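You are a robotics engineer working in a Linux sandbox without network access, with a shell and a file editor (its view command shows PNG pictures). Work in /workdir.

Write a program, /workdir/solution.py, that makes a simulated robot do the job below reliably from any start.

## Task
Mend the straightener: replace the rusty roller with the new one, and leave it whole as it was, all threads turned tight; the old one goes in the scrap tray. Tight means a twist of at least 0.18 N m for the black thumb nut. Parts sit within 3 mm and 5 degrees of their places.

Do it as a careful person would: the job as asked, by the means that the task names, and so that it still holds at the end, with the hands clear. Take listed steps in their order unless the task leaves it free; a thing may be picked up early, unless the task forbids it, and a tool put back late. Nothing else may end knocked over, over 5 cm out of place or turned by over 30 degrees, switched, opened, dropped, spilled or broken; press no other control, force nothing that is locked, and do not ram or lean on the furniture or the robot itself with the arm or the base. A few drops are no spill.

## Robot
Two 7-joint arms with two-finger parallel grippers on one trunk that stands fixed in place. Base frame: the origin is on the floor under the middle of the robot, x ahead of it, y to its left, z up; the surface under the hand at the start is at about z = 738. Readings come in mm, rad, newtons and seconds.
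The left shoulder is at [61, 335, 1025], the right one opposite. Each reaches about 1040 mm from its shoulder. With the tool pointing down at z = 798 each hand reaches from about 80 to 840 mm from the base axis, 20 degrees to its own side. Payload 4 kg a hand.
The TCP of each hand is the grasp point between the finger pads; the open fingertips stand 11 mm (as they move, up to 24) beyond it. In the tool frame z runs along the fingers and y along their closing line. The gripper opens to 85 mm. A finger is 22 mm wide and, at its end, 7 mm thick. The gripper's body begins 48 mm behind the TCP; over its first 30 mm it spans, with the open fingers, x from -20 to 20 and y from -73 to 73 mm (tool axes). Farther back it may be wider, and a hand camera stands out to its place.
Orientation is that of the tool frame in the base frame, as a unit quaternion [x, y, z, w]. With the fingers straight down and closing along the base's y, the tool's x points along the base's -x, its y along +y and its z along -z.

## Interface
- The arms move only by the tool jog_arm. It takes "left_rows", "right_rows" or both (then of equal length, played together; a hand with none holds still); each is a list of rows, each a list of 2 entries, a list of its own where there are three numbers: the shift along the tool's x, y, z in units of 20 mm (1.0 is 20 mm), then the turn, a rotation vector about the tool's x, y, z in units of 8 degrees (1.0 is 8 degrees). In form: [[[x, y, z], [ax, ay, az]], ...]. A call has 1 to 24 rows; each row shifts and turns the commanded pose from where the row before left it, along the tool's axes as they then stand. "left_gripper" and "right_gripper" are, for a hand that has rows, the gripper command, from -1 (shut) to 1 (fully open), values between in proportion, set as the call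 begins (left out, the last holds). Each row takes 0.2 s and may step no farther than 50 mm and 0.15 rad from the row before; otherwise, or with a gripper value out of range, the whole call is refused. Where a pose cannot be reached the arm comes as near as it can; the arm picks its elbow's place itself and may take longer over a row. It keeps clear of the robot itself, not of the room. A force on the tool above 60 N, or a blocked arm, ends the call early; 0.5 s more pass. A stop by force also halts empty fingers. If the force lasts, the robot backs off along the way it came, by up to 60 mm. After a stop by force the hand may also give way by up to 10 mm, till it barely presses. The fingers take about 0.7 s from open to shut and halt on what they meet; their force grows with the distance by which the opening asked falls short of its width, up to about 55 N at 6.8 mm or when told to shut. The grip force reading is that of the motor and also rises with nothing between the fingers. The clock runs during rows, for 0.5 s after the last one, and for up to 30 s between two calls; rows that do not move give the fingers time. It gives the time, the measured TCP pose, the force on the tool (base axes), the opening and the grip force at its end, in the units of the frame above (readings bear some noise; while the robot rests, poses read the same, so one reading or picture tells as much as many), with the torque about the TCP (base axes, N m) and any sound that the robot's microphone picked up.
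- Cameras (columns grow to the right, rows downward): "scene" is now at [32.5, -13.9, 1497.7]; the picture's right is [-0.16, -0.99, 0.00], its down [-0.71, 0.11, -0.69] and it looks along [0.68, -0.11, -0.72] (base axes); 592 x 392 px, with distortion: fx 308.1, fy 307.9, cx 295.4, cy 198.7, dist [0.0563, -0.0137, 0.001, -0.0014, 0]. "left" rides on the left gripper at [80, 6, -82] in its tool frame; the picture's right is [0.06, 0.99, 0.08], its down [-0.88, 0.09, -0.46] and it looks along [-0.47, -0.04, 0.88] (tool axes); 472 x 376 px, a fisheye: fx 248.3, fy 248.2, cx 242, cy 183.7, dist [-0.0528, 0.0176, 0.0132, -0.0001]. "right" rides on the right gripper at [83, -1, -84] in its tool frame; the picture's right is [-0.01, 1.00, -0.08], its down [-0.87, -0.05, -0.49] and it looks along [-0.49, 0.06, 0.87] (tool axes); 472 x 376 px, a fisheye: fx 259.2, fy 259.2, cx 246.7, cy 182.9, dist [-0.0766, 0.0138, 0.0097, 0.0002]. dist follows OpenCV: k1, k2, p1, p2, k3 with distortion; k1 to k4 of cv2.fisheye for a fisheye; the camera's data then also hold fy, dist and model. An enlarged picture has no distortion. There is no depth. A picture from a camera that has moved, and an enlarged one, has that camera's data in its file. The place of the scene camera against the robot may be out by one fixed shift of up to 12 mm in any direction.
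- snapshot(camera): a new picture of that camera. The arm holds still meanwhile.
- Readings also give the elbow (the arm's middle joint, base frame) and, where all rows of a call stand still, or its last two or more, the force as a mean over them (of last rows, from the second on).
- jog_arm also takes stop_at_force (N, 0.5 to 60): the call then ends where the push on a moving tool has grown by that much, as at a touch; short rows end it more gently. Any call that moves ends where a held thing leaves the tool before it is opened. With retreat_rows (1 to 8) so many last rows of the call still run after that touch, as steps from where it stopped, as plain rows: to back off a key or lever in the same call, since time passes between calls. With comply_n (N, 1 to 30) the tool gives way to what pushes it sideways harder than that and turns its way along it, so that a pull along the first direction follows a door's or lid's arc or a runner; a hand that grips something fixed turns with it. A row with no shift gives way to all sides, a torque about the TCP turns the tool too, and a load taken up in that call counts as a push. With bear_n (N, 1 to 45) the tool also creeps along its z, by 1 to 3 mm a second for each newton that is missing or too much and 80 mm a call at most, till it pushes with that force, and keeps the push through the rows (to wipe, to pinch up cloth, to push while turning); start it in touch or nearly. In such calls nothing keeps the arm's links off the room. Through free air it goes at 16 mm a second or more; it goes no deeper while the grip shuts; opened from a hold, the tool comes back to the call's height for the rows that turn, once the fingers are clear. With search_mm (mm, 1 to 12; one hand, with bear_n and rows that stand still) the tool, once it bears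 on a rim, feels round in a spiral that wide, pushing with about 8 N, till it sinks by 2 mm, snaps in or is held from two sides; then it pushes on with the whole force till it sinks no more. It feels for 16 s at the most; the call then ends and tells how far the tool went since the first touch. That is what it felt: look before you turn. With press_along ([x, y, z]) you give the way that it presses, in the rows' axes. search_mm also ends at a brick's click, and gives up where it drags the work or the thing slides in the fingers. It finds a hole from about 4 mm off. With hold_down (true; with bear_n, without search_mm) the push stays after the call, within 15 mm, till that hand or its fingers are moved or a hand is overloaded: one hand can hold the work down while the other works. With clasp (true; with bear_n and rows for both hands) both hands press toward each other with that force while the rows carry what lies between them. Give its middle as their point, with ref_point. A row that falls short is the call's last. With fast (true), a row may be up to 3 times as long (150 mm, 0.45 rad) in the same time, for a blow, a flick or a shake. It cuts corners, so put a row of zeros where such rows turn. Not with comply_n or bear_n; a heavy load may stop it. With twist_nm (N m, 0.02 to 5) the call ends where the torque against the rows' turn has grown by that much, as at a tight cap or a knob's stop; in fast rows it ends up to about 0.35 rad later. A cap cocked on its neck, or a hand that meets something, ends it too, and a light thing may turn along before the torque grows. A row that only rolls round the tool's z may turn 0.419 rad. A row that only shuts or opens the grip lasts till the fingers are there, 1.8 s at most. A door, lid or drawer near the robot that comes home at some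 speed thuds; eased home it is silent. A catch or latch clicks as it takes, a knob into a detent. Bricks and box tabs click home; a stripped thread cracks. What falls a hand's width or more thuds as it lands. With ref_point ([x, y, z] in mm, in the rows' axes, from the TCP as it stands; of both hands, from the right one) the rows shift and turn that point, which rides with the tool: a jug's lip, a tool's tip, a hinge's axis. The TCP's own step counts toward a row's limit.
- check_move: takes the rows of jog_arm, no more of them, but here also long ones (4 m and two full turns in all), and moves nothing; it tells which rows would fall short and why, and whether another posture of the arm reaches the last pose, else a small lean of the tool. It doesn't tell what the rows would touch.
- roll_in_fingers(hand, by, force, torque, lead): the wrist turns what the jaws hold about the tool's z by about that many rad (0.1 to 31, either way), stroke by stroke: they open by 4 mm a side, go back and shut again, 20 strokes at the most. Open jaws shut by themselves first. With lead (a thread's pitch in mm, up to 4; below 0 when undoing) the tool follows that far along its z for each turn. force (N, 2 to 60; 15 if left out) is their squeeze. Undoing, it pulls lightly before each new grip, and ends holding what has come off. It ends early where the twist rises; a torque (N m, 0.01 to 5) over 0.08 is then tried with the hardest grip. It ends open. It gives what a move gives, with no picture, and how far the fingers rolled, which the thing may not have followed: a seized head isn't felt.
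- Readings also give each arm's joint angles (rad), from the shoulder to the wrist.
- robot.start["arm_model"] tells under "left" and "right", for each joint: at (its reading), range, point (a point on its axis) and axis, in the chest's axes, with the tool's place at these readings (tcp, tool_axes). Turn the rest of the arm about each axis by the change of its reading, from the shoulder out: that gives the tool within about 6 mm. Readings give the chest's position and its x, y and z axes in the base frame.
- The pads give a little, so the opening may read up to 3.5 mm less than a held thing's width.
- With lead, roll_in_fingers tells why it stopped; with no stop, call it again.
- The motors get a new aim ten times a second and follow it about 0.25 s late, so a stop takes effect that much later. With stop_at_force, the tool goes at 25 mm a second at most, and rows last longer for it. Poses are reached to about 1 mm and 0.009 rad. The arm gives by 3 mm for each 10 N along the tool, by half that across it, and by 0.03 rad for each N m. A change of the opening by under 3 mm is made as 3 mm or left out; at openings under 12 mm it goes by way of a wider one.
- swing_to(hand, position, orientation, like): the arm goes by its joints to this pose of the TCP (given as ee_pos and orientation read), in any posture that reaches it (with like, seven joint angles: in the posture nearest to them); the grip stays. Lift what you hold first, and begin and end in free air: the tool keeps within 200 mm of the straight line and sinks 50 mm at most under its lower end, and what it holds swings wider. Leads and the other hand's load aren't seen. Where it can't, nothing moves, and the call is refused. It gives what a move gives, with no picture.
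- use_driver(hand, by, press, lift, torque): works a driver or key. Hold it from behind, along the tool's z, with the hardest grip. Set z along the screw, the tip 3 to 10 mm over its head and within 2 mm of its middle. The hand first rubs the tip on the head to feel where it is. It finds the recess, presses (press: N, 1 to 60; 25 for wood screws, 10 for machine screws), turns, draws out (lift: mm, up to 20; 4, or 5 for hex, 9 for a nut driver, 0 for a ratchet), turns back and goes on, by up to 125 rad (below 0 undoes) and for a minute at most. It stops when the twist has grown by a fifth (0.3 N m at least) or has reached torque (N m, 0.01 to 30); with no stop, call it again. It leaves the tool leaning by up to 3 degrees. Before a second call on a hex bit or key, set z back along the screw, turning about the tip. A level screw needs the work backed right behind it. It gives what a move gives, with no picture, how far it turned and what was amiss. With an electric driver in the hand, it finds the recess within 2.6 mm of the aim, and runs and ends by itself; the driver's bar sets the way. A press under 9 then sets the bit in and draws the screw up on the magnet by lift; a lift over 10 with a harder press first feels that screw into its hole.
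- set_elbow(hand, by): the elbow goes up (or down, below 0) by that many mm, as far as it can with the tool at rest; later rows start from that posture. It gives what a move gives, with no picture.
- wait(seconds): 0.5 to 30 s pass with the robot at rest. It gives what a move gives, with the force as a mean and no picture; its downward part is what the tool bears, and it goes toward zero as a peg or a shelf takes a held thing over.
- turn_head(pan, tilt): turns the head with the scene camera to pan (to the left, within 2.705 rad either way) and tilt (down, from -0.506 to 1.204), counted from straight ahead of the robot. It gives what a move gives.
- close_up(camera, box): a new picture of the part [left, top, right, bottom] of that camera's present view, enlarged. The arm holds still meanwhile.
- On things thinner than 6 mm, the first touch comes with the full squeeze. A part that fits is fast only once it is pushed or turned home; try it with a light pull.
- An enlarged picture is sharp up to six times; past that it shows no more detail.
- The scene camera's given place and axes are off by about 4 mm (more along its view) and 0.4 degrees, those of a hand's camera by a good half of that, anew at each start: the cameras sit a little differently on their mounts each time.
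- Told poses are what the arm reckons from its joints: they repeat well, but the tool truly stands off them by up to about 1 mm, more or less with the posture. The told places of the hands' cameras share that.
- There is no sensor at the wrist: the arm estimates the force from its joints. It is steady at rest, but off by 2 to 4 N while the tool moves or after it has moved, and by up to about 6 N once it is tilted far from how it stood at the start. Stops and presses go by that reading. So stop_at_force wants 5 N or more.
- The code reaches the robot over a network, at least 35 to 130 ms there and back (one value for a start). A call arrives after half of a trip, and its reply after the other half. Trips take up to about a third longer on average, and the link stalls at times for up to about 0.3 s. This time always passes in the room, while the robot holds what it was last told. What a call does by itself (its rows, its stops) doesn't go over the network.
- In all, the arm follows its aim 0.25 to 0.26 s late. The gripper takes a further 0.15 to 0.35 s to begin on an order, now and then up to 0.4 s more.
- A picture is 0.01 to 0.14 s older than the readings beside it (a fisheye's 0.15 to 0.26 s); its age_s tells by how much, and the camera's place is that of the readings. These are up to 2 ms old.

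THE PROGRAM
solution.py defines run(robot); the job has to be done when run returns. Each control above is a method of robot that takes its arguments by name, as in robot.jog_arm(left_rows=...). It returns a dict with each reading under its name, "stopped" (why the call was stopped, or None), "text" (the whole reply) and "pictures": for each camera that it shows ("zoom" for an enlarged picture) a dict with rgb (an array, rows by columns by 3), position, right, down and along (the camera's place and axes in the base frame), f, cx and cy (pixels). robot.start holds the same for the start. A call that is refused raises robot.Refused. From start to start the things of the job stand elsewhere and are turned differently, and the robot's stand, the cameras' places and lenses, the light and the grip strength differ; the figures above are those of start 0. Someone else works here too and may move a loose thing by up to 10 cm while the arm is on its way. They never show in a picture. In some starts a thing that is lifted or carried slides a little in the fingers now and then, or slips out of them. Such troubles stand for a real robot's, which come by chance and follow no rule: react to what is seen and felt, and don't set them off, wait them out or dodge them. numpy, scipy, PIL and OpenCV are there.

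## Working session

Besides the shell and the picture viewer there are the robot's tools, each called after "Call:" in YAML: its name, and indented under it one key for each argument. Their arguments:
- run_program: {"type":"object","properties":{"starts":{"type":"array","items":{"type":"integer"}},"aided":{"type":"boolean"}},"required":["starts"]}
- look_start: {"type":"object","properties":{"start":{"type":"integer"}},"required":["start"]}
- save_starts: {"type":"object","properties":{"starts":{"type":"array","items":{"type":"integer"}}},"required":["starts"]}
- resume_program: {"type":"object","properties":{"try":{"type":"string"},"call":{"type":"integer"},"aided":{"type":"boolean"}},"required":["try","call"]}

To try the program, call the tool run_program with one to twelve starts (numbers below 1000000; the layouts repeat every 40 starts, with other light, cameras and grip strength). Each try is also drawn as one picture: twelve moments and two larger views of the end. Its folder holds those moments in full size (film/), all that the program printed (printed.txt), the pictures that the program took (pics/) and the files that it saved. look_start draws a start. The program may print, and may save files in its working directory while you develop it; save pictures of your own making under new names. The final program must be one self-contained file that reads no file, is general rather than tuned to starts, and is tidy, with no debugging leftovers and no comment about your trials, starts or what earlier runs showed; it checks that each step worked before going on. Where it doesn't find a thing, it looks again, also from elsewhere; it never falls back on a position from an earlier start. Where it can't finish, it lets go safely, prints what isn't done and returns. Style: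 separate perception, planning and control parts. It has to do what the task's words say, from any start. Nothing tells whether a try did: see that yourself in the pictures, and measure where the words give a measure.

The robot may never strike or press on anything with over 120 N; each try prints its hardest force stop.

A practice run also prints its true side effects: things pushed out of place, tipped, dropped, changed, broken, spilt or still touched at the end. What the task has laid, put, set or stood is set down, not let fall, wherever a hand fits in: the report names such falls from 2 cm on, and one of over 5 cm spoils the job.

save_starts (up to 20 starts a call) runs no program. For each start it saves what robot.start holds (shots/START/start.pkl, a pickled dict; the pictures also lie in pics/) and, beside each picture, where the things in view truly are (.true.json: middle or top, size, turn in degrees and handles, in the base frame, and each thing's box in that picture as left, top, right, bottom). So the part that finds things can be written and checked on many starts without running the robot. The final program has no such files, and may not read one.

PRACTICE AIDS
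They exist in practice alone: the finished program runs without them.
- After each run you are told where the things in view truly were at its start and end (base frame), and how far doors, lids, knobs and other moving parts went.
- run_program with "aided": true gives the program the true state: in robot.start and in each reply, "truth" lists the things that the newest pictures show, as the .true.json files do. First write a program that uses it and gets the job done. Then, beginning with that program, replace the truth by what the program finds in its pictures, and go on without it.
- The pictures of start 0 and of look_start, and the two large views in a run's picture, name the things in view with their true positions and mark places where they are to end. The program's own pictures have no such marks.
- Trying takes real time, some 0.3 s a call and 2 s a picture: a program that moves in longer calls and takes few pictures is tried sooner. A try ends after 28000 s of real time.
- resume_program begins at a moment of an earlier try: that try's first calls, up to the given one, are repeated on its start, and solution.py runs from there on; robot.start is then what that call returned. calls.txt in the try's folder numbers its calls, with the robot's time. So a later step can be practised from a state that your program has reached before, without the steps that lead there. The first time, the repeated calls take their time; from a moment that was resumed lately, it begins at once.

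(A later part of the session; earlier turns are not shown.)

```bash
cd /workdir && cat src/c_plan.py src/e_job.py
```

```text
# =============================================================================
# Planning
# A hand's place is that of its pinch: the point on the tool's axis, a little
# short of the fingertips, at which it holds the low parts of this job.
# =============================================================================

SIDES = {"left": 1, "right": -1}
PINCH, FINGERTIP, WRIST = 18.0, 24.0, -309.5
REACH, ROLL_RANGE = 724.0, 125.0
LEANS = (0, 3, 6, 9, 12, 16, 20, 25, 30)
JAW_GAP = 4.5
SEARCH_SPREAD = 170.0
CAMERA = np.array([82.0, 0.0, -83.0 - PINCH])
FREE_SIGHT = np.array([-0.22, 0.0, 0.975])


@dataclass(frozen=True)
class Stance:
    """Where a hand's camera side points, and how far its fingers lean that way."""
    heading: float
    lean: float = 0.0

    @property
    def axes(self):
        return about_z(self.heading) @ np.diag([1.0, -1.0, -1.0]) @ about_y(self.lean)

    @property
    def tip_depth(self):
        """How far the lowest corner of the fingers lies under the pinch."""
        lean = np.radians(self.lean)
        return (FINGERTIP - PINCH) * np.cos(lean) + 11 * abs(np.sin(lean))

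    def pinch_for(self, shape, foot):
        """The pinch that takes a part which stands here."""
        return foot + (self.tip_depth + max(2.0, shape.height - 12)) * UP


@dataclass(frozen=True)
class Block:
    """An upright obstacle: a rectangle, widened all round by a radius, that reaches up to its top."""
    top: np.ndarray
    radius: float = 0.0
    yaw: float = 0.0
    length: float = 0.0
    width: float = 0.0

    def gap(self, points):
        local = (points - self.top) @ about_z(self.yaw)
        aside = np.linalg.norm((abs(local[:, :2]) - (self.length / 2, self.width / 2)).clip(0), axis=1)
        return np.min(aside[local[:, 2] < 1] - self.radius, initial=np.inf)


@dataclass(frozen=True)
class Site:
    """Where a hand takes or leaves a part, what stands near, and how much farther off the place may prove to be."""
    shape: Shape
    place: Place
    blocks: list
    doubt: float = 0.0


def least_gap(blocks, points):
    return min((block.gap(points) for block in blocks), default=np.inf)


def tray_walls(tray):
    rim, yaw = tray.foot, tray.yaw
    along, across = about_z(yaw).T[:2]
    return ([Block(rim + side * along * (TRAY_LENGTH / 2 - 5), 3, yaw, width=TRAY_WIDTH) for side in (-1, 1)]
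            + [Block(rim + side * across * (TRAY_WIDTH / 2 - 5), 3, yaw, length=TRAY_LENGTH) for side in (-1, 1)])


def hand_outline(opening):
    """The lower edges of pads, finger links, knuckles, body and camera, in tool axes from the pinch."""
    steps = ((11, 0, 0), (11, 7, 0), (7.5, 13, 7), (11, 7, 25), (7.5, 13, 25), (15, 28, 42), (20, 45, 68))
    points = [(x, side * (opening / 2 + out), FINGERTIP - PINCH - up)
              for half, out, up in steps for x in np.linspace(-half, half, 5) for side in (-1, 1)]
    return np.vstack([points, outline(CAMERA + 18 * UP, 25)])


def shoulder(side):
    return np.array([60.0, 330.0 * SIDES[side], 1025.0])


def azimuth(side, point):
    return bearing(point - shoulder(side))


def reaches(side, pinch, stance, spare=0.0):
    wrist = pinch + (WRIST - PINCH) * stance.axes[:, 2]
    return (np.linalg.norm(wrist - shoulder(side)) <= REACH - spare and flat_distance(wrist, shoulder(side)) > 170
            and abs(stance.heading - azimuth(side, pinch)) <= ROLL_RANGE)


def best_stance(side, site, lean, travel_z):
    """The stance with this lean that leaves the fingers most room, as (merit, stance), or None."""
    ahead, yaw = azimuth(side, site.place.foot), site.place.yaw
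    hand = hand_outline(site.shape.width + 2 * JAW_GAP)
    options = []
    for heading in ahead + np.arange(-120, 121, 5) if yaw is None else yaw + 180 * np.arange(-2, 3):
        stance = Stance(heading, lean)
        pinch = stance.pinch_for(site.shape, site.place.foot)
        if reaches(side, pinch, stance) and reaches(side, at_height(pinch, travel_z), stance, site.doubt):
            gap = least_gap(site.blocks, pinch + hand @ stance.axes.T)
            if gap > 1.5:
                options.append((min(gap, 10) - abs(heading - ahead) / 150, stance))
    return max(options, key=lambda option: option[0], default=None)


def plan_carry(side, sites, travel_z, leans=LEANS):
    """A stance for each site, all with one lean so that the part stays upright, or None."""
    plans = []
    for lean in leans:
        options = [best_stance(side, site, lean, travel_z) for site in sites]
        if all(options):
            plans.append((sum(merit for merit, _ in options) - lean / 2, [stance for _, stance in options]))
        if len(plans) == 3:
            break
    return max(plans, key=lambda plan: plan[0], default=(0, None))[1]


def plan_spin(side, pinch):
    """The two ends, anticlockwise one first, of a long turn of the hand about a vertical line through the pinch."""
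    ahead = azimuth(side, pinch)
    for lean in LEANS:
        for half in (110, 75, 60, 45) if lean > 9 else (110, 75, 60):
            ends = Stance(ahead + half, lean), Stance(ahead - half, lean)
            if all(reaches(side, pinch, end) for end in ends):
                return ends
    raise Trouble("the straightener is out of reach")


def plan_look(side, target, distance, travel_z, turn=0.0):
    """A pinch and stance from which the hand's camera sees a point past the fingers, or None."""
    for lean in (0, 10, 20, 30, 40):
        stance = Stance(azimuth(side, target) + turn, lean)
        sight = stance.axes @ FREE_SIGHT
        pinch = target - stance.axes @ CAMERA - distance * sight
        pinch = pinch + sight * max(travel_z - pinch[2], 0) / sight[2]
        if reaches(side, pinch, stance):
            return pinch, stance
    return None


@dataclass(eq=False)
class Part:
    """A part with its seat on the straightener and, while it is off it, the place where it was last known."""
    name: str
    shape: Shape
    seat: Place
    post_top: float
    place: Place = None

    def block(self, place):
        top = place.foot + self.shape.height * UP
        if self.shape.bore:
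            return Block(top, self.shape.width / 2)
        return Block(top, 0, place.yaw, self.shape.length, self.shape.width)


class Bench:
    """What is known of the work place: the straightener, its parts, the tray and the free table."""

    def __init__(self, holes, scene):
        top, self.yaw, self.scale = match_pattern(SEATS, holes)
        self.centre = top - PLATE_TOP * self.scale * UP
        self.table_z = self.centre[2]
        self.travel_z = self.height(PLATE_TOP + NUT.height) + 30
        self.table = BareTable(scene, self.centre)
        self.pins = [at_height(hole, self.table_z) for hole in holes]
        self.studs = [self.point(self.scale * stud) for stud in STUDS]
        self.tray = None
        self.parts = []
        self.plate = self.add_part("top plate", PLATE, self.centre, PLATE_FOOT, STUD_TOP, self.yaw)
        self.nuts = [self.add_part(f"{order} thumb nut", NUT, stud, PLATE_TOP, STUD_TOP)
                     for order, stud in zip(("first", "second"), self.studs)]

    def height(self, nominal):
        return self.table_z + self.scale * nominal

    def above(self, point, nominal):
        return at_height(point, self.height(nominal))

    def point(self, local):
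        return self.centre + about_z(self.yaw) @ local

    def add_part(self, name, shape, post, foot, post_top, yaw=None):
        part = Part(name, shape.scaled(self.scale), Place(self.above(post, foot), yaw), self.height(post_top))
        self.parts.append(part)
        return part

    def blocks(self, but):
        """All that stands on the table, but for one part."""
        k = self.scale
        blocks = [Block(self.above(self.centre, ROLLER_FOOT - 1), 0, self.yaw, k * BASE_LENGTH, k * BASE_WIDTH)]
        for posts, tiers in ((self.pins, ((SPACER_FOOT, 15), (PLATE_FOOT, 9), (PIN_TOP, 4))),
                             (self.studs, ((PLATE_FOOT, 8), (STUD_TOP, 3)))):
            blocks += [Block(self.above(post, top), k * radius) for post in posts for top, radius in tiers]
        blocks += [part.block(part.place or part.seat) for part in self.parts if part is not but]
        if self.tray:
            blocks += tray_walls(self.tray)
        return blocks

    def site(self, part, place):
        """The site for taking or leaving a part; what stands on its own pin is not in the way."""
        return Site(part.shape, place, [block for block in self.blocks(part)
                                        if block.length or flat_distance(block.top, place.foot) > 3])

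    def tray_floor(self):
        return Place(at_height(self.tray.foot, self.table_z + TRAY_FLOOR))

    def is_in_plain_sight(self, part, place, view):
        """Whether no other known thing stands at this place or hides it from the view."""
        top = place.foot + part.shape.height * UP
        sight = view.along_sight(top, np.arange(top[2], self.travel_z, 4.0)[:, None])
        return least_gap(self.blocks(part), np.vstack([place.foot, sight])) > 1

    def free_place(self, part, sides):
        """The free place on the table, in front of the straightener, that is nearest to a part's seat."""
        front = about_z(nearest_turn(self.yaw + 90, 180, 180))[:, 0]
        wanted = at_height(part.seat.foot, self.table_z) + (125 if part is self.plate else 215) * front
        spine = np.linspace(-0.5, 0.5, 9)[:, None] * part.shape.length * about_z(self.yaw)[:, 0]
        blocks, half = self.blocks(part), part.shape.width / 2
        for x, y in sorted(itertools.product(range(-300, 301, 15), repeat=2), key=np.linalg.norm):
            spot = wanted + (x, y, 0)
            if (self.table.room(spot + spine) > half + 30 and least_gap(blocks, spot + spine) > half + 45
                    and all(reaches(side, spot + 200 * UP, Stance(0)) for side in sides)):
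                return Place(spot, part.seat.yaw)
        raise Trouble("there is no free place on the table")

    def search_points(self):
        """Points from which looks of SEARCH_SPREAD cover the table round the straightener."""
        shifts = ((0, -170), (-200, -150), (0, 170), (-200, 150), (100, 0), (0, -400), (0, 400), (-200, -400), (-200, 400))
        return [self.centre + (x, y, 0) for x, y in shifts]


# =============================================================================
# Control: the job
# =============================================================================

ATTEMPTS = 5


class Job:
    def __init__(self, robot):
        self.robot = robot
        self.scene = SceneCamera(robot)
        self.hands = [Hand(robot, side) for side in SIDES]
        self.hand = self.bench = self.spacer = self.rusty = self.new = None

    def steps(self):
        return [
            ("find and measure the straightener", self.survey),
            ("find the scrap tray", self.find_tray),
            ("take the first thumb nut off", lambda: self.take_off(self.bench.nuts[0])),
            ("take the second thumb nut off", lambda: self.take_off(self.bench.nuts[1])),
            ("take the top plate off", lambda: self.take_off(self.bench.plate)),
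            ("find the rusty roller", self.find_rust),
            ("find the new roller", lambda: self.locate(self.new, self.hand)),
            ("take its spacer off", lambda: self.take_off(self.spacer)),
            ("put the rusty roller in the scrap tray", self.scrap),
            ("put the new roller on", lambda: self.put_on(self.new)),
            ("put the spacer on", lambda: self.put_on(self.spacer)),
            ("put the top plate on", lambda: self.put_on(self.bench.plate)),
            ("screw the first thumb nut tight", lambda: self.screw_on(self.bench.nuts[0])),
            ("screw the second thumb nut tight", lambda: self.screw_on(self.bench.nuts[1])),
        ]

    def attempt(self, name, step):
        for _ in range(ATTEMPTS):
            try:
                step()
                return True
            except (Trouble, self.robot.Refused) as trouble:
                print(f"While trying to {name}: {trouble}")
                self.empty_hands()
        return False

    def park(self):
        for hand in self.hands:
            hand.park()

    def empty_hands(self):
        """Set down what is held, or leave it on its pins if it is caught there, and draw the hands up."""
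        for hand in self.hands:
            arm, part = hand.arm, hand.hold and hand.hold.part
            if part and arm.holds(part.shape.width) and not arm.feel_to(hand.travel_z + 5, force=20, pace=5):
                with suppress(Trouble, self.robot.Refused):
                    part.place = part.seat
                    self.lay_aside(hand)
            if hand.hold:
                hand.let_go(part.place and Place(at_height(arm.pinch, self.bench.table_z), part.seat.yaw))
            elif arm.reading("grip_force") > 10:
                arm.set_jaws(arm.reading("grip_width") + 2 * JAW_GAP)
            hand.rise()

    # ---- finding things ----

    def survey(self):
        """Find the straightener, feel its height, and true up the working hand's camera on the plate's holes."""
        self.park()
        scene, rough = self.find_straightener()
        hand = self.hand = min(self.hands, key=lambda hand: flat_distance(rough.foot - (0, 40, 0), shoulder(hand.side)))
        hand.camera.error = np.zeros(6)
        view = hand.overlook(rough.foot, 110, NEAR_LOOK)
        sightings = [(view, self.plate_holes(view, rough.foot, 45))]
        top = match_pattern(SEATS, sightings[0][1])[0]
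        first, last = plan_spin(hand.side, top + 70 * UP)
        middle = replace(first, heading=(first.heading + last.heading) / 2)
        top = view.along_sight(top, hand.feel_height(top, middle))
        hand.travel_z = top[2] + 45
        for stance in (first, middle, last):
            hand.arm.move(top + 45 * UP, stance, opening=85)
            view = hand.camera.look(top, 75)
            sightings.append((view, self.plate_holes(view, top, 15)))
        hand.camera.error, holes = fit_camera_error(sightings, top[2])
        self.bench = Bench(holes, scene)
        for each in self.hands:
            each.travel_z = self.bench.travel_z

    def find_straightener(self):
        for pan in (None, 0.0, -0.6, 0.6):
            if pan is not None:
                self.robot.turn_head(pan=pan, tilt=0.85)
            scene = self.scene.whole()
            rough = find_plate_roughly(scene, np.array([600, 0, ROUGH_TABLE + PLATE_TOP]), 400)
            if rough:
                return scene, rough
        raise Trouble("the straightener is not seen")

    @staticmethod
    def plate_holes(view, around, spread):
        holes = view and find_plate_holes(view, around, spread)
        if holes is None:
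            raise Trouble("the top plate's holes are not seen")
        return holes

    def search_views(self, hand, last):
        """Ever wider looks, as (view, point): round the last known place, by the scene camera, and from above."""
        if last is not None:
            yield hand.overlook(last, SEARCH_SPREAD, FAR_LOOK), last
        self.park()
        for point in self.bench.search_points():
            yield self.scene.look(point, SEARCH_SPREAD + 20), point
        for point in self.bench.search_points():
            yield hand.overlook(point, SEARCH_SPREAD, FAR_LOOK), point

    def find_tray(self, hand=None):
        bench, rim = self.bench, self.bench.table_z + TRAY_RIM
        if bench.tray:
            first = hand.overlook(bench.tray.foot, 120, WIDE_LOOK), bench.tray.foot
        else:
            first = self.scene.frame, bench.centre
        for view, point in itertools.chain([first], self.search_views(hand or self.hand, bench.tray and bench.tray.foot)):
            tray = view and find_tray(view, at_height(point, rim), 450)
            if tray:
                bench.tray = tray
                return
        raise Trouble("the scrap tray is not seen")

    def on_table(self, part, view, near, spread):
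        """The places near a point where a view shows this part standing on the table."""
        places = find_part(view, part.shape, at_height(near, self.bench.table_z), spread) if view else []
        places = [place for place in places if self.bench.is_in_plain_sight(part, place, view)]
        if part in (self.new, self.rusty):
            places = [place for place in places if (part is self.rusty)
                      == (rust_share(view, place.foot + part.shape.height * UP, self.bench.scale) > 0.3)]
        return places[:3]

    def inspect(self, part, hand, near, distance):
        view = hand.overlook(near + part.shape.height * UP, 45 + part.shape.length / 3, distance)
        return next(iter(self.on_table(part, view, near, 30)), None)

    def is_seated(self, part):
        shape, seat = part.shape, part.seat
        view = self.hand.overlook(seat.foot + shape.height * UP, 25 + shape.length / 3, NEAR_LOOK)
        return any(flat_distance(place.foot, seat.foot) < 2 for place in find_part(view, shape, seat.foot, 5))

    def locate(self, part, hand):
        """Look for a loose part, first where it was last known, and note where it is."""
        last = None if part.place is part.seat else part.place.foot
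        found = last is not None and self.inspect(part, hand, last, NEAR_LOOK)
        views = self.search_views(hand, last)
        while not found:
            view, point = next(views, (None, None))
            if point is None:
                raise Trouble(f"the {part.name} is not seen")
            for guess in self.on_table(part, view, point, SEARCH_SPREAD):
                likely = not found and self.inspect(part, hand, guess.foot, FAR_LOOK)
                found = found or likely and self.inspect(part, hand, likely.foot, NEAR_LOOK)
        part.place = found

    def find_rust(self):
        bench = self.bench
        tops = [bench.above(pin, SPACER_FOOT) for pin in bench.pins]
        for turn in (0, 45, -45):
            view = self.hand.overlook(bench.above(bench.centre, SPACER_FOOT), 85, NEAR_LOOK, turn)
            shares = [rust_share(view, top, bench.scale) if view else 0 for top in tops]
            if max(shares) > sorted(shares)[-2] + 0.3:
                pin = bench.pins[np.argmax(shares)]
                self.spacer = bench.add_part("spacer", SPACER, pin, SPACER_FOOT, PIN_TOP)
                self.rusty = bench.add_part("rusty roller", RUSTY_ROLLER, pin, ROLLER_FOOT, PIN_TOP)
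                self.new = bench.add_part("new roller", NEW_ROLLER, pin, ROLLER_FOOT, PIN_TOP)
                self.new.place = self.new.seat
                return
        raise Trouble("no roller looks rusty")

    # ---- moving things ----

    def stances(self, hand, part, places, leans=LEANS):
        sites = [self.bench.site(part, place) for place in places]
        if part is self.rusty and len(sites) == 2:
            sites[1] = replace(sites[1], doubt=20)
        return plan_carry(hand.side, sites, self.bench.travel_z, leans)

    def needed_stances(self, hand, part, places, leans=LEANS):
        stances = self.stances(hand, part, places, leans)
        if stances is None:
            raise Trouble(f"the fingers can't get at the {part.name}")
        return stances

    def lay_aside(self, hand):
        part = hand.hold.part
        spot = self.bench.free_place(part, SIDES if part is self.rusty else [hand.side])
        hand.set_down(spot, *self.needed_stances(hand, part, [spot], [hand.hold.lean]))

    def take_off(self, part):
        hand = self.hand
        if part.place:
            return self.locate(part, hand)
        if part in self.bench.nuts:
            hand.unscrew(part)
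        else:
            hand.take(part, part.seat, *self.needed_stances(hand, part, [part.seat]))
        self.lay_aside(hand)

    def scrap(self):
        bench, part, hand = self.bench, self.rusty, self.hand
        stances = not part.place and self.stances(hand, part, [part.seat, bench.tray_floor()], LEANS[:5])
        if not stances:
            if not part.place:
                self.take_off(part)
            hand = min(self.hands, key=lambda hand: flat_distance(bench.tray.foot, shoulder(hand.side)))
            if hand is not self.hand:
                self.hand.park()
            self.locate(part, hand)
            stances = self.needed_stances(hand, part, [part.place, bench.tray_floor()])
        hand.take(part, part.place or part.seat, stances[0], measure=False)
        self.find_tray(hand)
        hand.set_down(bench.tray_floor(), *self.needed_stances(hand, part, [bench.tray_floor()], [hand.hold.lean]))
        if hand is not self.hand:
            hand.park()

    def put_on(self, part):
        hand = self.hand
        if part.place:
            self.locate(part, hand)
            source, goal = self.needed_stances(hand, part, [part.place, part.seat])
            hand.take(part, part.place, source)
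            hand.slip_on(goal)
        if not self.is_seated(part):
            raise Trouble(f"the {part.name} is not seen on its seat")

    def screw_on(self, nut):
        hand = self.hand
        ends = plan_spin(hand.side, at_height(nut.seat.foot, hand.travel_z))
        if nut.place:
            self.locate(nut, hand)
            hand.take(nut, nut.place, *self.needed_stances(hand, nut, [nut.place], [ends[0].lean]))
            hand.find_post(ends[0], depth=1.0)
            hand.arm.feel_to(hand.arm.aim[2] - 1, force=20)
            hand.hold = nut.place = None
        else:
            top = hand.sight_nut(nut, ends[::-1])
            hand.reach_round(nut.shape, top - nut.shape.height * UP, ends[0])
        twist = hand.screw_down(nut, ends)
        gap = hand.sight_nut(nut, ends)[2] - nut.shape.height - nut.seat.foot[2]
        if gap > 2.5:
            raise Trouble(f"the {nut.name} is tight {gap:.1f} mm above the plate")
        print(f"The {nut.name} is down and tight with {twist:.2f} N m.")


def run(robot):
    job = Job(robot)
    steps = job.steps()
    try:
        while steps and job.attempt(*steps[0]):
            steps.pop(0)
        job.park()
    except (Trouble, robot.Refused) as trouble:
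        print(f"The hands could not be cleared: {trouble}")
    print("Not done: " + "; ".join(name for name, _ in steps) if steps else "The straightener is mended.")
```

```bash
cd /workdir && cat src/d_robot.py
```

```text
# =============================================================================
# Control: arms and cameras
# =============================================================================

STILL = [[0.0, 0.0, 0.0], [0.0, 0.0, 0.0]]
TOUCH = 6.0


def rows_between(poses):
    """The rows of jog_arm that lead through these (pinch, axes) poses."""
    return [[(((q - PINCH * b[:, 2]) - (p - PINCH * a[:, 2])) @ a / 20).tolist(),
             (Rotation.from_matrix(a.T @ b).as_rotvec(degrees=True) / 8).tolist()]
            for (p, a), (q, b) in zip(poses, poses[1:])]


class Arm:
    """Moves one arm to poses in the base frame, keeping track of the pose that it is commanded to."""

    def __init__(self, robot, side):
        self.robot, self.side, self.reply = robot, side, robot.start
        self.aim_as_measured()

    def reading(self, name):
        return np.array(self.reply[f"{self.side}_{name}"])

    @property
    def axes(self):
        return Rotation.from_quat(self.reading("orientation")).as_matrix()

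    @property
    def pinch(self):
        return self.reading("ee_pos") + PINCH * self.axes[:, 2]

    @property
    def heading(self):
        roughly = azimuth(self.side, self.pinch) - SIDES[self.side] * np.degrees(self.reading("joint angles")[6])
        return nearest_turn(bearing(self.axes[:, 1]) + 90, roughly)

    def aim_as_measured(self):
        self.aim, self.aim_axes = self.pinch, self.axes
        self.stance = Stance(self.heading, np.degrees(np.arctan2(self.axes[2, 0], -self.axes[2, 2])))

    def follow_drift(self, only_height):
        """Draw the tracked pose toward the measured one, since rows only tell steps."""
        if only_height:
            self.aim = at_height(self.aim, (self.aim[2] + self.pinch[2]) / 2)
            return
        self.aim = self.aim + 0.3 * (self.pinch - self.aim)
        error = Rotation.from_matrix(self.aim_axes.T @ self.axes).as_rotvec()
        self.aim_axes = self.aim_axes @ Rotation.from_rotvec(0.15 * error).as_matrix()

    def jog(self, rows, opening=None, **stops):
        orders = {f"{self.side}_rows": rows}
        if opening is not None:
            orders[f"{self.side}_gripper"] = opening / 42.5 - 1
        self.reply = self.robot.jog_arm(**orders, **stops)
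        return self.reply["stopped"]

    def rest(self):
        self.reply = self.robot.wait(seconds=0.5)

    def move(self, pinch, stance=None, pace=40.0, roll_pace=22.0, opening=None, **stops):
        """Go straight to a pose, by at most pace mm a row. Returns whether an asked stop ended the move."""
        start, first, last = self.aim, self.stance, stance or self.stance
        way, turn = pinch - start, np.array([last.heading - first.heading, last.lean - first.lean])
        only_rolls = turn[0] != 0 and last.lean == 0 and np.allclose([*self.aim_axes[:2, 2], *way[:2]], 0, atol=1e-6)
        count = int(np.ceil(max(1, np.linalg.norm(way) / pace,
                                np.linalg.norm(turn) / (roll_pace if only_rolls else min(roll_pace, 7.5)))))
        rows = rows_between([(start, self.aim_axes)] + [
            (start + t * way, Stance(first.heading + t * turn[0], first.lean + t * turn[1]).axes)
            for t in np.arange(1, count + 1) / count])
        stopped = None
        for piece in np.array_split(np.arange(count), -(-count // 24)):
            stopped = stopped or self.jog([rows[i] for i in piece], opening, **stops)
        self.aim, self.aim_axes, self.stance = np.array(pinch, float), last.axes, last
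        if stopped and "as much as was asked" in stopped:
            self.aim = start + way * ((self.pinch - start) @ way) / (way @ way)
        elif stopped and "torque grew" in stopped:
            self.aim_as_measured()
        elif stopped or np.linalg.norm(self.pinch - pinch) > 8:
            self.aim_as_measured()
            raise Trouble(stopped or f"the {self.side} hand did not get to its goal")
        elif not stops:
            self.follow_drift(only_height=only_rolls)
        return bool(stopped)

    def feel_to(self, z, force=TOUCH, pace=1.5):
        """Go straight up or down till something is met. Returns whether it was."""
        return self.move(at_height(self.aim, z), pace=pace, stop_at_force=force)

    def set_jaws(self, opening):
        if self.jog([STILL], opening):
            self.aim_as_measured()

    def holds(self, width):
        return abs(self.reading("grip_width") + 1 - width) < 3.5


class SceneCamera:
    def __init__(self, robot):
        self.robot = robot
        self.frame = View(robot.start["pictures"]["scene"])

    def whole(self):
        self.frame = View(self.robot.snapshot(camera="scene")["pictures"]["scene"])
        return self.frame

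    def look(self, point, radius):
        box = self.frame.box_round(outline(point, radius))
        return View(self.robot.close_up(camera="scene", box=box)["pictures"]["zoom"])


class HandCamera:
    def __init__(self, arm):
        self.arm = arm
        self.frame = View(arm.robot.start["pictures"][arm.side])
        self.mount = (self.frame.position - arm.pinch) @ arm.axes, arm.axes.T @ self.frame.axes
        self.error = np.zeros(6)

    def look(self, point, radius):
        arm = self.arm
        arm.rest()
        frame = self.frame.placed(arm.pinch + arm.axes @ self.mount[0], arm.axes @ self.mount[1])
        reply = arm.robot.close_up(camera=arm.side, box=frame.box_round(outline(point, radius)))
        return View(reply["pictures"]["zoom"], arm.axes).corrected(self.error)


# =============================================================================
# Control: what a hand can do
# =============================================================================

NEAR_LOOK, WIDE_LOOK, FAR_LOOK = 200.0, 310.0, 430.0
NUDGES = np.vstack([np.zeros(3), 1.6 * spokes(6), 3.0 * spokes(8)])
TIGHT, TORQUE_NOISE = 0.26, 0.09


@dataclass
class Hold:
    """A part in the fingers: its foot from the pinch in tool axes, and its yaw from the hand's heading."""
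    part: Part
    offset: np.ndarray
    twist: float
    lean: float


class Hand:
    def __init__(self, robot, side):
        self.side = side
        self.arm = Arm(robot, side)
        self.camera = HandCamera(self.arm)
        self.travel_z = ROUGH_TABLE + 145
        self.hold = None

    def rise(self):
        if self.arm.aim[2] < self.travel_z - 3:
            self.arm.move(at_height(self.arm.aim, self.travel_z))

    def go_to(self, pinch, stance, opening=None):
        self.rise()
        self.arm.move(at_height(pinch, max(pinch[2], self.travel_z)), stance, opening=opening)

    def park(self):
        rest = shoulder(self.side) + (215, 30 * SIDES[self.side], 20)
        if np.linalg.norm(self.arm.aim - rest) > 10:
            self.go_to(rest, Stance(0))

    def overlook(self, point, radius, distance, turn=0.0):
        """A picture of a place on the bench, from above. None where the arm can't get there."""
        pose = plan_look(self.side, point, distance, max(self.travel_z, point[2] + distance - 120), turn)
        if pose is None:
            return None
        self.go_to(*pose)
        return self.camera.look(point, radius)

    def feel_height(self, point, stance):
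        """The height of the level surface that lies within 25 mm of this point."""
        self.go_to(point, stance, opening=0)
        self.arm.move(point + (stance.tip_depth + 25) * UP)
        if not self.arm.feel_to(point[2] + stance.tip_depth - 25, pace=2):
            raise Trouble("the top plate wasn't felt")
        z = self.arm.pinch[2] - stance.tip_depth
        self.rise()
        return z

    def reach_round(self, shape, foot, stance):
        """Bring the open fingers down on both sides of a part."""
        arm, pinch = self.arm, stance.pinch_for(shape, foot)
        arm.move(pinch + 30 * UP, stance)
        if arm.move(pinch, pace=4, stop_at_force=TOUCH + 2):
            if arm.pinch[2] > pinch[2] + 2.5:
                raise Trouble("the fingers met something on the way down")
            arm.move(arm.aim + UP)

    def close_on(self, part):
        self.arm.set_jaws(0)
        if not self.arm.holds(part.shape.width):
            raise Trouble(f"the {part.name} is not in the fingers")

    def seen_hold(self):
        """How the held part sits in the fingers now."""
        arm, shape = self.arm, self.hold.part.shape
        view = self.camera.look(self.held_foot() + shape.height * UP, max(shape.width / 2 + 8, 0.4 * shape.length))
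        places = find_part(view, shape, self.held_foot(), 7)
        if not places or not arm.holds(shape.width):
            raise Trouble(f"the {self.hold.part.name} does not sit right in the fingers")
        twist = None if shape.bore else nearest_turn(places[0].yaw - arm.heading, 0, 180)
        return replace(self.hold, offset=(places[0].foot - arm.pinch) @ arm.axes, twist=twist)

    def check_hold(self):
        seen = self.seen_hold()
        if np.linalg.norm(seen.offset - self.hold.offset) > 1.3:
            raise Trouble(f"the {seen.part.name} slid in the fingers")
        self.hold = seen

    def held_foot(self):
        return self.arm.pinch + self.arm.axes @ self.hold.offset

    def take(self, part, place, stance, measure=True):
        """Grip a part and lift it clear, off its pins if it is on its seat."""
        self.go_to(place.foot, stance, opening=part.shape.width + 2 * JAW_GAP)
        self.reach_round(part.shape, place.foot, stance)
        self.close_on(part)
        self.lift(part, at_height(self.arm.pinch, place.foot[2]), measure)

    def lift(self, part, foot, measure):
        arm = self.arm
        self.hold = Hold(part, (foot - arm.pinch) @ arm.axes, 0.0, arm.stance.lean)
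        if measure:
            self.hold = self.seen_hold()
        if part.place is None:
            if measure:
                part.seat = replace(part.seat, foot=at_height(self.held_foot(), foot[2]))
            if arm.feel_to(arm.aim[2] + part.post_top + 4 - foot[2], force=25, pace=4):
                raise Trouble(f"the {part.name} does not come off")
            part.place = part.seat
        self.rise()

    def carry_over(self, place, stance):
        """Bring the held part over a place. Returns the pinch at which it would stand there."""
        if place.yaw is not None:
            stance = replace(stance, heading=nearest_turn(place.yaw - self.hold.twist, stance.heading, 180))
        pinch = place.foot - stance.axes @ self.hold.offset
        self.go_to(pinch, stance)
        if not self.arm.holds(self.hold.part.shape.width):
            raise Trouble(f"the {self.hold.part.name} slipped from the fingers")
        return pinch

    def let_go(self, place):
        part, self.hold = self.hold.part, None
        part.place = place
        self.arm.set_jaws(part.shape.width + 2 * JAW_GAP)

    def lower_to_rest(self, place, stance):
        """Lower the held part onto a flat surface."""
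        arm, pinch = self.arm, self.carry_over(place, stance)
        arm.move(pinch + 36 * UP)
        if arm.move(pinch + 8 * UP, pace=4, stop_at_force=TOUCH + 2):
            raise Trouble("something is in the way")
        if not arm.feel_to(pinch[2] - 8):
            raise Trouble("no surface was felt")

    def set_down(self, place, stance):
        self.lower_to_rest(place, stance)
        self.let_go(place)
        self.rise()

    def find_post(self, stance, depth):
        """Lower the held part till its seat's pins are this deep in it. Returns the pinch that would seat it."""
        arm, part = self.arm, self.hold.part
        self.carry_over(part.seat, stance)
        self.check_hold()
        pinch = part.seat.foot - arm.stance.axes @ self.hold.offset
        entry = pinch[2] + part.post_top - part.seat.foot[2]
        for nudge in NUDGES:
            arm.move(at_height(pinch + nudge, entry + 4))
            arm.move(at_height(pinch + nudge, entry - 6), pace=1.5, stop_at_force=TOUCH)
            if arm.pinch[2] < entry - depth:
                return pinch + nudge
            arm.move(at_height(arm.aim, entry + 4))
            self.check_hold()
        raise Trouble(f"the {part.name} does not go on")

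    def slip_on(self, stance):
        """Put the held part on its seat."""
        arm, part = self.arm, self.hold.part
        seated = self.find_post(stance, depth=4)[2]
        arm.feel_to(seated + 3, force=15, pace=3)
        arm.feel_to(seated - 4)
        if arm.pinch[2] > seated + 2.5:
            raise Trouble(f"the {part.name} does not go home")
        self.let_go(None)
        self.rise()

    def sight_nut(self, nut, ends):
        """The top of a nut on its stud, from a look at each end of the hand's turn."""
        top = nut.seat.foot + nut.shape.height * UP
        sightings = []
        for stance in ends:
            self.go_to(top, stance, opening=nut.shape.width + 2 * JAW_GAP)
            view = self.camera.look(top, 24)
            seen = find_rings(view, nut.shape, top, 8)
            if not seen:
                raise Trouble(f"the {nut.name} is not seen on its stud")
            sightings.append((view, seen[0]))
        return crossing_of_sights(sightings)

    def turn_nut(self, heading, **options):
        """Turn the gripped nut till the hand has this heading, following the thread."""
        arm = self.arm
        lead = THREAD_PITCH * (heading - arm.stance.heading) / 360
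        return arm.move(arm.aim + lead * UP, replace(arm.stance, heading=heading), **options)

    def unscrew(self, nut):
        """Turn a nut off its stud and lift it."""
        arm, ends = self.arm, plan_spin(self.side, at_height(nut.seat.foot, self.travel_z))
        nut.seat = Place(at_height(self.sight_nut(nut, ends), nut.seat.foot[2]))
        self.reach_round(nut.shape, nut.seat.foot, ends[1])
        drop, stroke = arm.aim - nut.seat.foot, ends[0].heading - ends[1].heading
        for turned in np.arange(stroke, 10 * 360, stroke):
            self.close_on(nut)
            self.turn_nut(ends[0].heading, twist_nm=1.5)
            level = arm.aim
            if turned > 3 * 360:
                if not arm.feel_to(level[2] + 7, force=TOUCH + 1, pace=2):
                    return self.lift(nut, arm.pinch - drop, measure=False)
                arm.feel_to(level[2], force=30, pace=5)
            arm.set_jaws(nut.shape.width + 2 * JAW_GAP)
            arm.move(level, ends[1])
        raise Trouble(f"the {nut.name} does not come off")

    def tighten(self, last_heading, idle_torque):
        """Turn on in small steps while the nut resists. Returns its mean twist, and whether that is surely enough."""
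        twists = []
        while len(twists) < 6 or np.mean(twists[-6:]) > 0.1 and self.arm.stance.heading > last_heading:
            self.turn_nut(self.arm.stance.heading - 2.5, twist_nm=1.0)
            twists.append(self.arm.reading("torque")[2] - idle_torque)
            recent = twists[-6:]
            if len(recent) > 1 and np.mean(recent) - 3 * TORQUE_NOISE / len(recent) ** 0.5 > TIGHT:
                return np.mean(recent), True
        return np.mean(twists[-6:]), False

    def screw_down(self, nut, ends):
        """Turn the nut between the fingers down till it is tight. Returns the twist that it took."""
        arm, axis = self.arm, self.arm.aim
        lowest = ends[0].pinch_for(nut.shape, nut.seat.foot)[2] - 1
        turned, resists, idle_torques = 0.0, False, [0.0]
        while turned < 10 * 360:
            self.close_on(nut)
            before = arm.stance.heading
            if resists:
                twist, tight = self.tighten(ends[1].heading, np.mean(idle_torques))
                if tight:
                    arm.set_jaws(nut.shape.width + 2 * JAW_GAP)
                    return twist
                resists = twist > 0.1
            else:
                resists = self.turn_nut(ends[1].heading, roll_pace=14 if turned < 4 * 360 else 7, twist_nm=0.3)
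            turned += before - arm.stance.heading
            arm.set_jaws(nut.shape.width + 2 * JAW_GAP)
            arm.move(at_height(axis, max(axis[2] - THREAD_PITCH * turned / 360, lowest)), ends[0])
            idle_torques.append(arm.reading("torque")[2])
        raise Trouble(f"the {nut.name} does not get tight")
```

```bash
cd /workdir && cat dev/shim.py dev/ed.py dev/pic.py dev/mont.py dev/build.sh; ls runs | tail -20; ls runs/017_start8; cat runs/017_start8/printed.txt | head -30
```

```text
# ---- development logging ----
import functools, time, pickle
np.set_printoptions(suppress=True, linewidth=220, precision=2)
_depth = [0]
_file = open('log.txt', 'w'); _print = print
def _log(*a): _print(*a, file=_file, flush=True)
def print(*a): _print(*a); _log(*a)
def _fmt(v):
    if isinstance(v, Part): return v.name
    if isinstance(v, Hand): return v.side
    if isinstance(v, View): return 'view'
    if isinstance(v, Shape): return v.finish
    if isinstance(v, Stance): return f'S({v.heading:.0f},{v.lean:.0f})'
    if isinstance(v, Place): return f'P({v.foot.round(2)},{v.yaw and round(v.yaw,2)})'
    if isinstance(v, Hold): return f'Hold({v.offset.round(2)},{v.twist and round(v.twist,2)})'
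    if isinstance(v, (list, tuple)): return '[' + ','.join(_fmt(x) for x in v) + ']'
    if isinstance(v, np.ndarray): return str(v.round(2).tolist())
    if isinstance(v, float): return f'{v:.2f}'
    if callable(v): return ''
    return str(v)
def _wrap(f, name, enter=False):
    @functools.wraps(f)
    def g(*a, **k):
        shown = ' '.join(_fmt(x) for x in a if not isinstance(x, (Job, Bench)))[:150]
        if enter: _log(' ' * _depth[0] + '>', name, shown)
        _depth[0] += 1; t = time.process_time()
        try: r = f(*a, **k)
        finally: _depth[0] -= 1
        if not enter or r is not None: _log(' ' * _depth[0] + '=', name, '' if enter else shown, '->', _fmt(r)[:330], '(%.1fs)' % (time.process_time() - t))
        return r
    return g
for _n in ('find_rings', 'find_part', 'fit_camera_error', 'crossing_of_sights', 'rust_share', 'find_tray', 'has_finish', 'plan_spin', 'find_lying', 'fit_ring', 'fit_plate'):
    if _n in globals(): globals()[_n] = _wrap(globals()[_n], _n)
for _c in (Hand, Job):
    for _n, _f in list(vars(_c).items()):
        if type(_f).__name__ == 'function' and _n not in ('__init__', 'steps', 'rise', 'go_to', 'held_foot', 'search_views', 'turn_nut', 'close_on', 'needed_stances', 'on_table'):
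            setattr(_c, _n, _wrap(_f, _n, True))
_move = Arm.move
def _logged_move(s, pinch, stance=None, **k):
    try: return _move(s, pinch, stance, **k)
    finally:
        e = Rotation.from_matrix((stance or s.stance).axes.T @ s.axes).as_rotvec(degrees=True)
        _log(' ' * _depth[0] + f'#{s.robot.n} {s.reply["clock"]:.0f}s mv', np.round(pinch, 1), _fmt(s.stance), 'e', (s.pinch - pinch).round(1), e.round(1), 'F', s.reading('ft_force'), 'Tz', s.reading('torque')[2], 'w', s.reading('grip_width'), (s.reply['stopped'] or '')[15:75])
Arm.move = _logged_move
_jaws = Arm.set_jaws
def _logged_jaws(s, o):
    t = s.reading('torque')[2]; _jaws(s, o)
    _log(' ' * _depth[0] + f'#{s.robot.n} {s.reply["clock"]:.0f}s jaws {o:.0f} w', s.reading('grip_width'), s.reading('grip_force'), 'F', s.reading('ft_force'), 'Tz', t, s.reading('torque')[2], s.reply['stopped'] or '')
Arm.set_jaws = _logged_jaws
class _Robot:
    def __init__(s, r): s.r = r; s.start = r.start; s.Refused = r.Refused; s.n = 0; s.seen = set()
    def __getattr__(s, name):
        def call(**k):
            r = getattr(s.r, name)(**k); s.n += 1
            extra = [l for l in r['text'].split('\n') if l and not l.startswith(('left_', 'right_', 'left joints', 'right joints', 'chest', 'head', 'clock'))]
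            if name in ('close_up', 'snapshot'):
                new = []
                for t in r.get('truth') or []:
                    key = (t['name'], tuple(t.get('centre', ())), t.get('yaw'), t.get('tilt'))
                    if key not in s.seen and 'centre' in t: s.seen.add(key); new.append(key)
                _log(' ' * _depth[0] + f'#{s.n} pic', k.get('camera'), k.get('box'), 'TRUTH' if new else '', *new)
            elif extra and 'was asked' not in ' '.join(extra): _log('   !!', extra)
            return r
        return call
_run = run
def run(robot):
    _run(_Robot(robot))
class Ed:
    def __init__(s,n):
        import glob; s.f=glob.glob(f'/workdir/src/{n}_*.py')[0] if len(n)==1 else n; s.t=open(s.f).read()
    def rep(s,a,b,count=1):
        assert s.t.count(a)>=1 and (count==0 or s.t.count(a)==count),(s.t.count(a),a); s.t=s.t.replace(a,b); return s.w()
    def cut(s,a,b,new=''):
        i=s.t.index(a); j=s.t.index(b,i) if b else len(s.t); s.t=s.t[:i]+new+s.t[j:]; return s.w()
    def w(s): open(s.f,'w').write(s.t); return s
# pic.py RUN n...  -> file names of the pictures taken by shim calls #n
import re,sys,glob
def files(run):
    ns=[int(m[1]) for l in open(run+'/log.txt') if (m:=re.search(r'#(\d+) pic',l))]
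    fs=sorted((f for f in glob.glob(run+'/pics/*.png') if '/000_' not in f),key=lambda f:int(f.split('/')[-1].split('_')[0]))
    return dict(zip(ns,fs))
if __name__=='__main__':
    d=files(sys.argv[1]); print(*[d[int(n)] for n in sys.argv[2:]])
import sys,cv2,numpy as np
out,cols,size=sys.argv[1],int(sys.argv[2]),int(sys.argv[3])
ims=[]
for f in sys.argv[4:]:
    im=cv2.imread(f); k=size/max(im.shape[:2]); im=cv2.resize(im,None,fx=k,fy=k,interpolation=cv2.INTER_AREA if k<1 else cv2.INTER_CUBIC)
    p=f.split('/'); cv2.putText(im,(p[-3].split('_')[-1]+' ' if len(p)>2 else '')+p[-1][:-4],(3,14),0,0.45,(0,255,0),1); ims.append(im)
h=max(i.shape[0] for i in ims); w=max(i.shape[1] for i in ims)
M=np.zeros((h*((len(ims)+cols-1)//cols),w*cols,3),np.uint8)
for i,im in enumerate(ims): M[i//cols*h:i//cols*h+im.shape[0],i%cols*w:i%cols*w+im.shape[1]]=im
cv2.imwrite('/workdir/pics/'+out+'.png',M)
#!/bin/bash
# dev/build.sh [extra files]  -> solution.py
cd /workdir && cat src/*.py "$@" > solution.py && python -c "import ast;ast.parse(open('solution.py').read())" && wc -l solution.py
012_start0
013_start0
014_start7
015_start1
016_start0
016_start2
016_start3
016_start4
017_start10
017_start11
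017_start12
017_start13
017_start14
017_start15
017_start16
017_start5
017_start6
017_start7
017_start8
017_start9
calls.txt
film
film.png
log.txt
pics
printed.txt
solution.py
While trying to screw the first thumb nut tight: the first thumb nut is not in the fingers
While trying to screw the first thumb nut tight: the first thumb nut is not seen
While trying to screw the first thumb nut tight: the first thumb nut is not seen
While trying to screw the first thumb nut tight: the first thumb nut is not seen
While trying to screw the first thumb nut tight: the right hand did not get to its goal
Not done: screw the first thumb nut tight; screw the second thumb nut tight
```

```bash
cd /workdir && grep -n -i -E "while trying|TRUTH|===" runs/017_start8/log.txt | cut -c1-260 | tail -50
```

```text
9:   #4 pic scene None TRUTH ('roller', (765.0, -178.0, 754.0), 103.0, 0) ('roller', (652.0, -184.0, 784.0), -105.0, 0) ('roller', (638.0, -235.0, 784.0), -105.0, 0) ('yellow top plate', (658.0, -213.0, 807.0), -105.0, 0) ('black thumb nut', (679.0, -134.0, 82
13:   #7 pic right [132, 24, 371, 263] TRUTH ('brass spacer', (685.0, -165.0, 796.0), -105.0, 0) ('roller', (671.0, -216.0, 784.0), -105.0, 0) ('brass spacer', (671.0, -216.0, 796.0), -105.0, 0) ('roller', (658.0, -267.0, 784.0), -105.0, 0) ('brass spacer', (6
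23:  #14 pic right [148, 105, 351, 307] TRUTH ('brass spacer', (652.0, -184.0, 796.0), -105.0, 0) ('brass spacer', (638.0, -235.0, 796.0), -105.0, 0)
105:    #72 pic right [211, 194, 290, 273] TRUTH ('black thumb nut', (471.0, -80.0, 755.0), 134.0, 0)
194:     #141 pic right [118, 101, 382, 365] TRUTH ('black thumb nut', (430.0, -237.0, 755.0), -162.0, 0)
218:   #152 pic right [158, 51, 349, 243] TRUTH ('yellow top plate', (538.0, -181.0, 752.0), -105.0, 0)
279:     #170 pic right [210, 228, 288, 307] TRUTH ('brass spacer', (684.0, -165.0, 796.0), -105.0, 0) ('rusty roller', (685.0, -165.0, 784.0), -104.0, 0)
338:     #195 pic right [200, 100, 304, 204] TRUTH ('rusty roller', (388.0, -96.0, 754.0), -134.0, 0)
357:    #203 pic right [165, 72, 339, 246] TRUTH ('rusty roller', (722.0, -39.0, 960.0), -143.0, 4)
408:      #222 pic right [205, 227, 290, 311] TRUTH ('roller', (684.0, -165.0, 857.0), 156.0, 0)
423:    #231 pic right [212, 115, 291, 194] TRUTH ('roller', (685.0, -165.0, 784.0), 156.0, 0)
435:     #234 pic right [201, 101, 304, 204] TRUTH ('brass spacer', (447.0, -141.0, 752.0), -153.0, 0)
462:      #244 pic right [208, 226, 287, 305] TRUTH ('brass spacer', (684.0, -165.0, 855.0), -110.0, 0)
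471:      #249 pic right [209, 228, 288, 307] TRUTH ('brass spacer', (685.0, -165.0, 817.0), -110.0, 0)
480:      #254 pic right [208, 227, 287, 305] TRUTH ('brass spacer', (687.0, -165.0, 817.0), -110.0, 0)
489:      #259 pic right [209, 228, 287, 307] TRUTH ('brass spacer', (686.0, -164.0, 817.0), -110.0, 0)
498:      #264 pic right [209, 229, 288, 307] TRUTH ('brass spacer', (684.0, -163.0, 817.0), -110.0, 0)
507:      #269 pic right [208, 228, 287, 307] TRUTH ('brass spacer', (683.0, -165.0, 818.0), -110.0, 0)
522:    #278 pic right [213, 114, 292, 193] TRUTH ('brass spacer', (685.0, -165.0, 796.0), -109.0, 0)
559:      #291 pic right [118, 101, 382, 365] TRUTH ('yellow top plate', (658.0, -213.0, 856.0), -105.0, 0)
598:While trying to screw the first thumb nut tight: the first thumb nut is not in the fingers
608:     #312 pic right [199, 99, 305, 205] TRUTH ('black thumb nut', (471.0, 15.0, 761.0), -147.0, 118)
635:   #322 pic scene [246, 162, 345, 260] TRUTH ('rusty roller', (805.0, 1.0, 758.0), -143.0, 0)
738:While trying to screw the first thumb nut tight: the first thumb nut is not seen
890:While trying to screw the first thumb nut tight: the first thumb nut is not seen
1042:While trying to screw the first thumb nut tight: the first thumb nut is not seen
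1159:While trying to screw the first thumb nut tight: the right hand did not get to its goal
```

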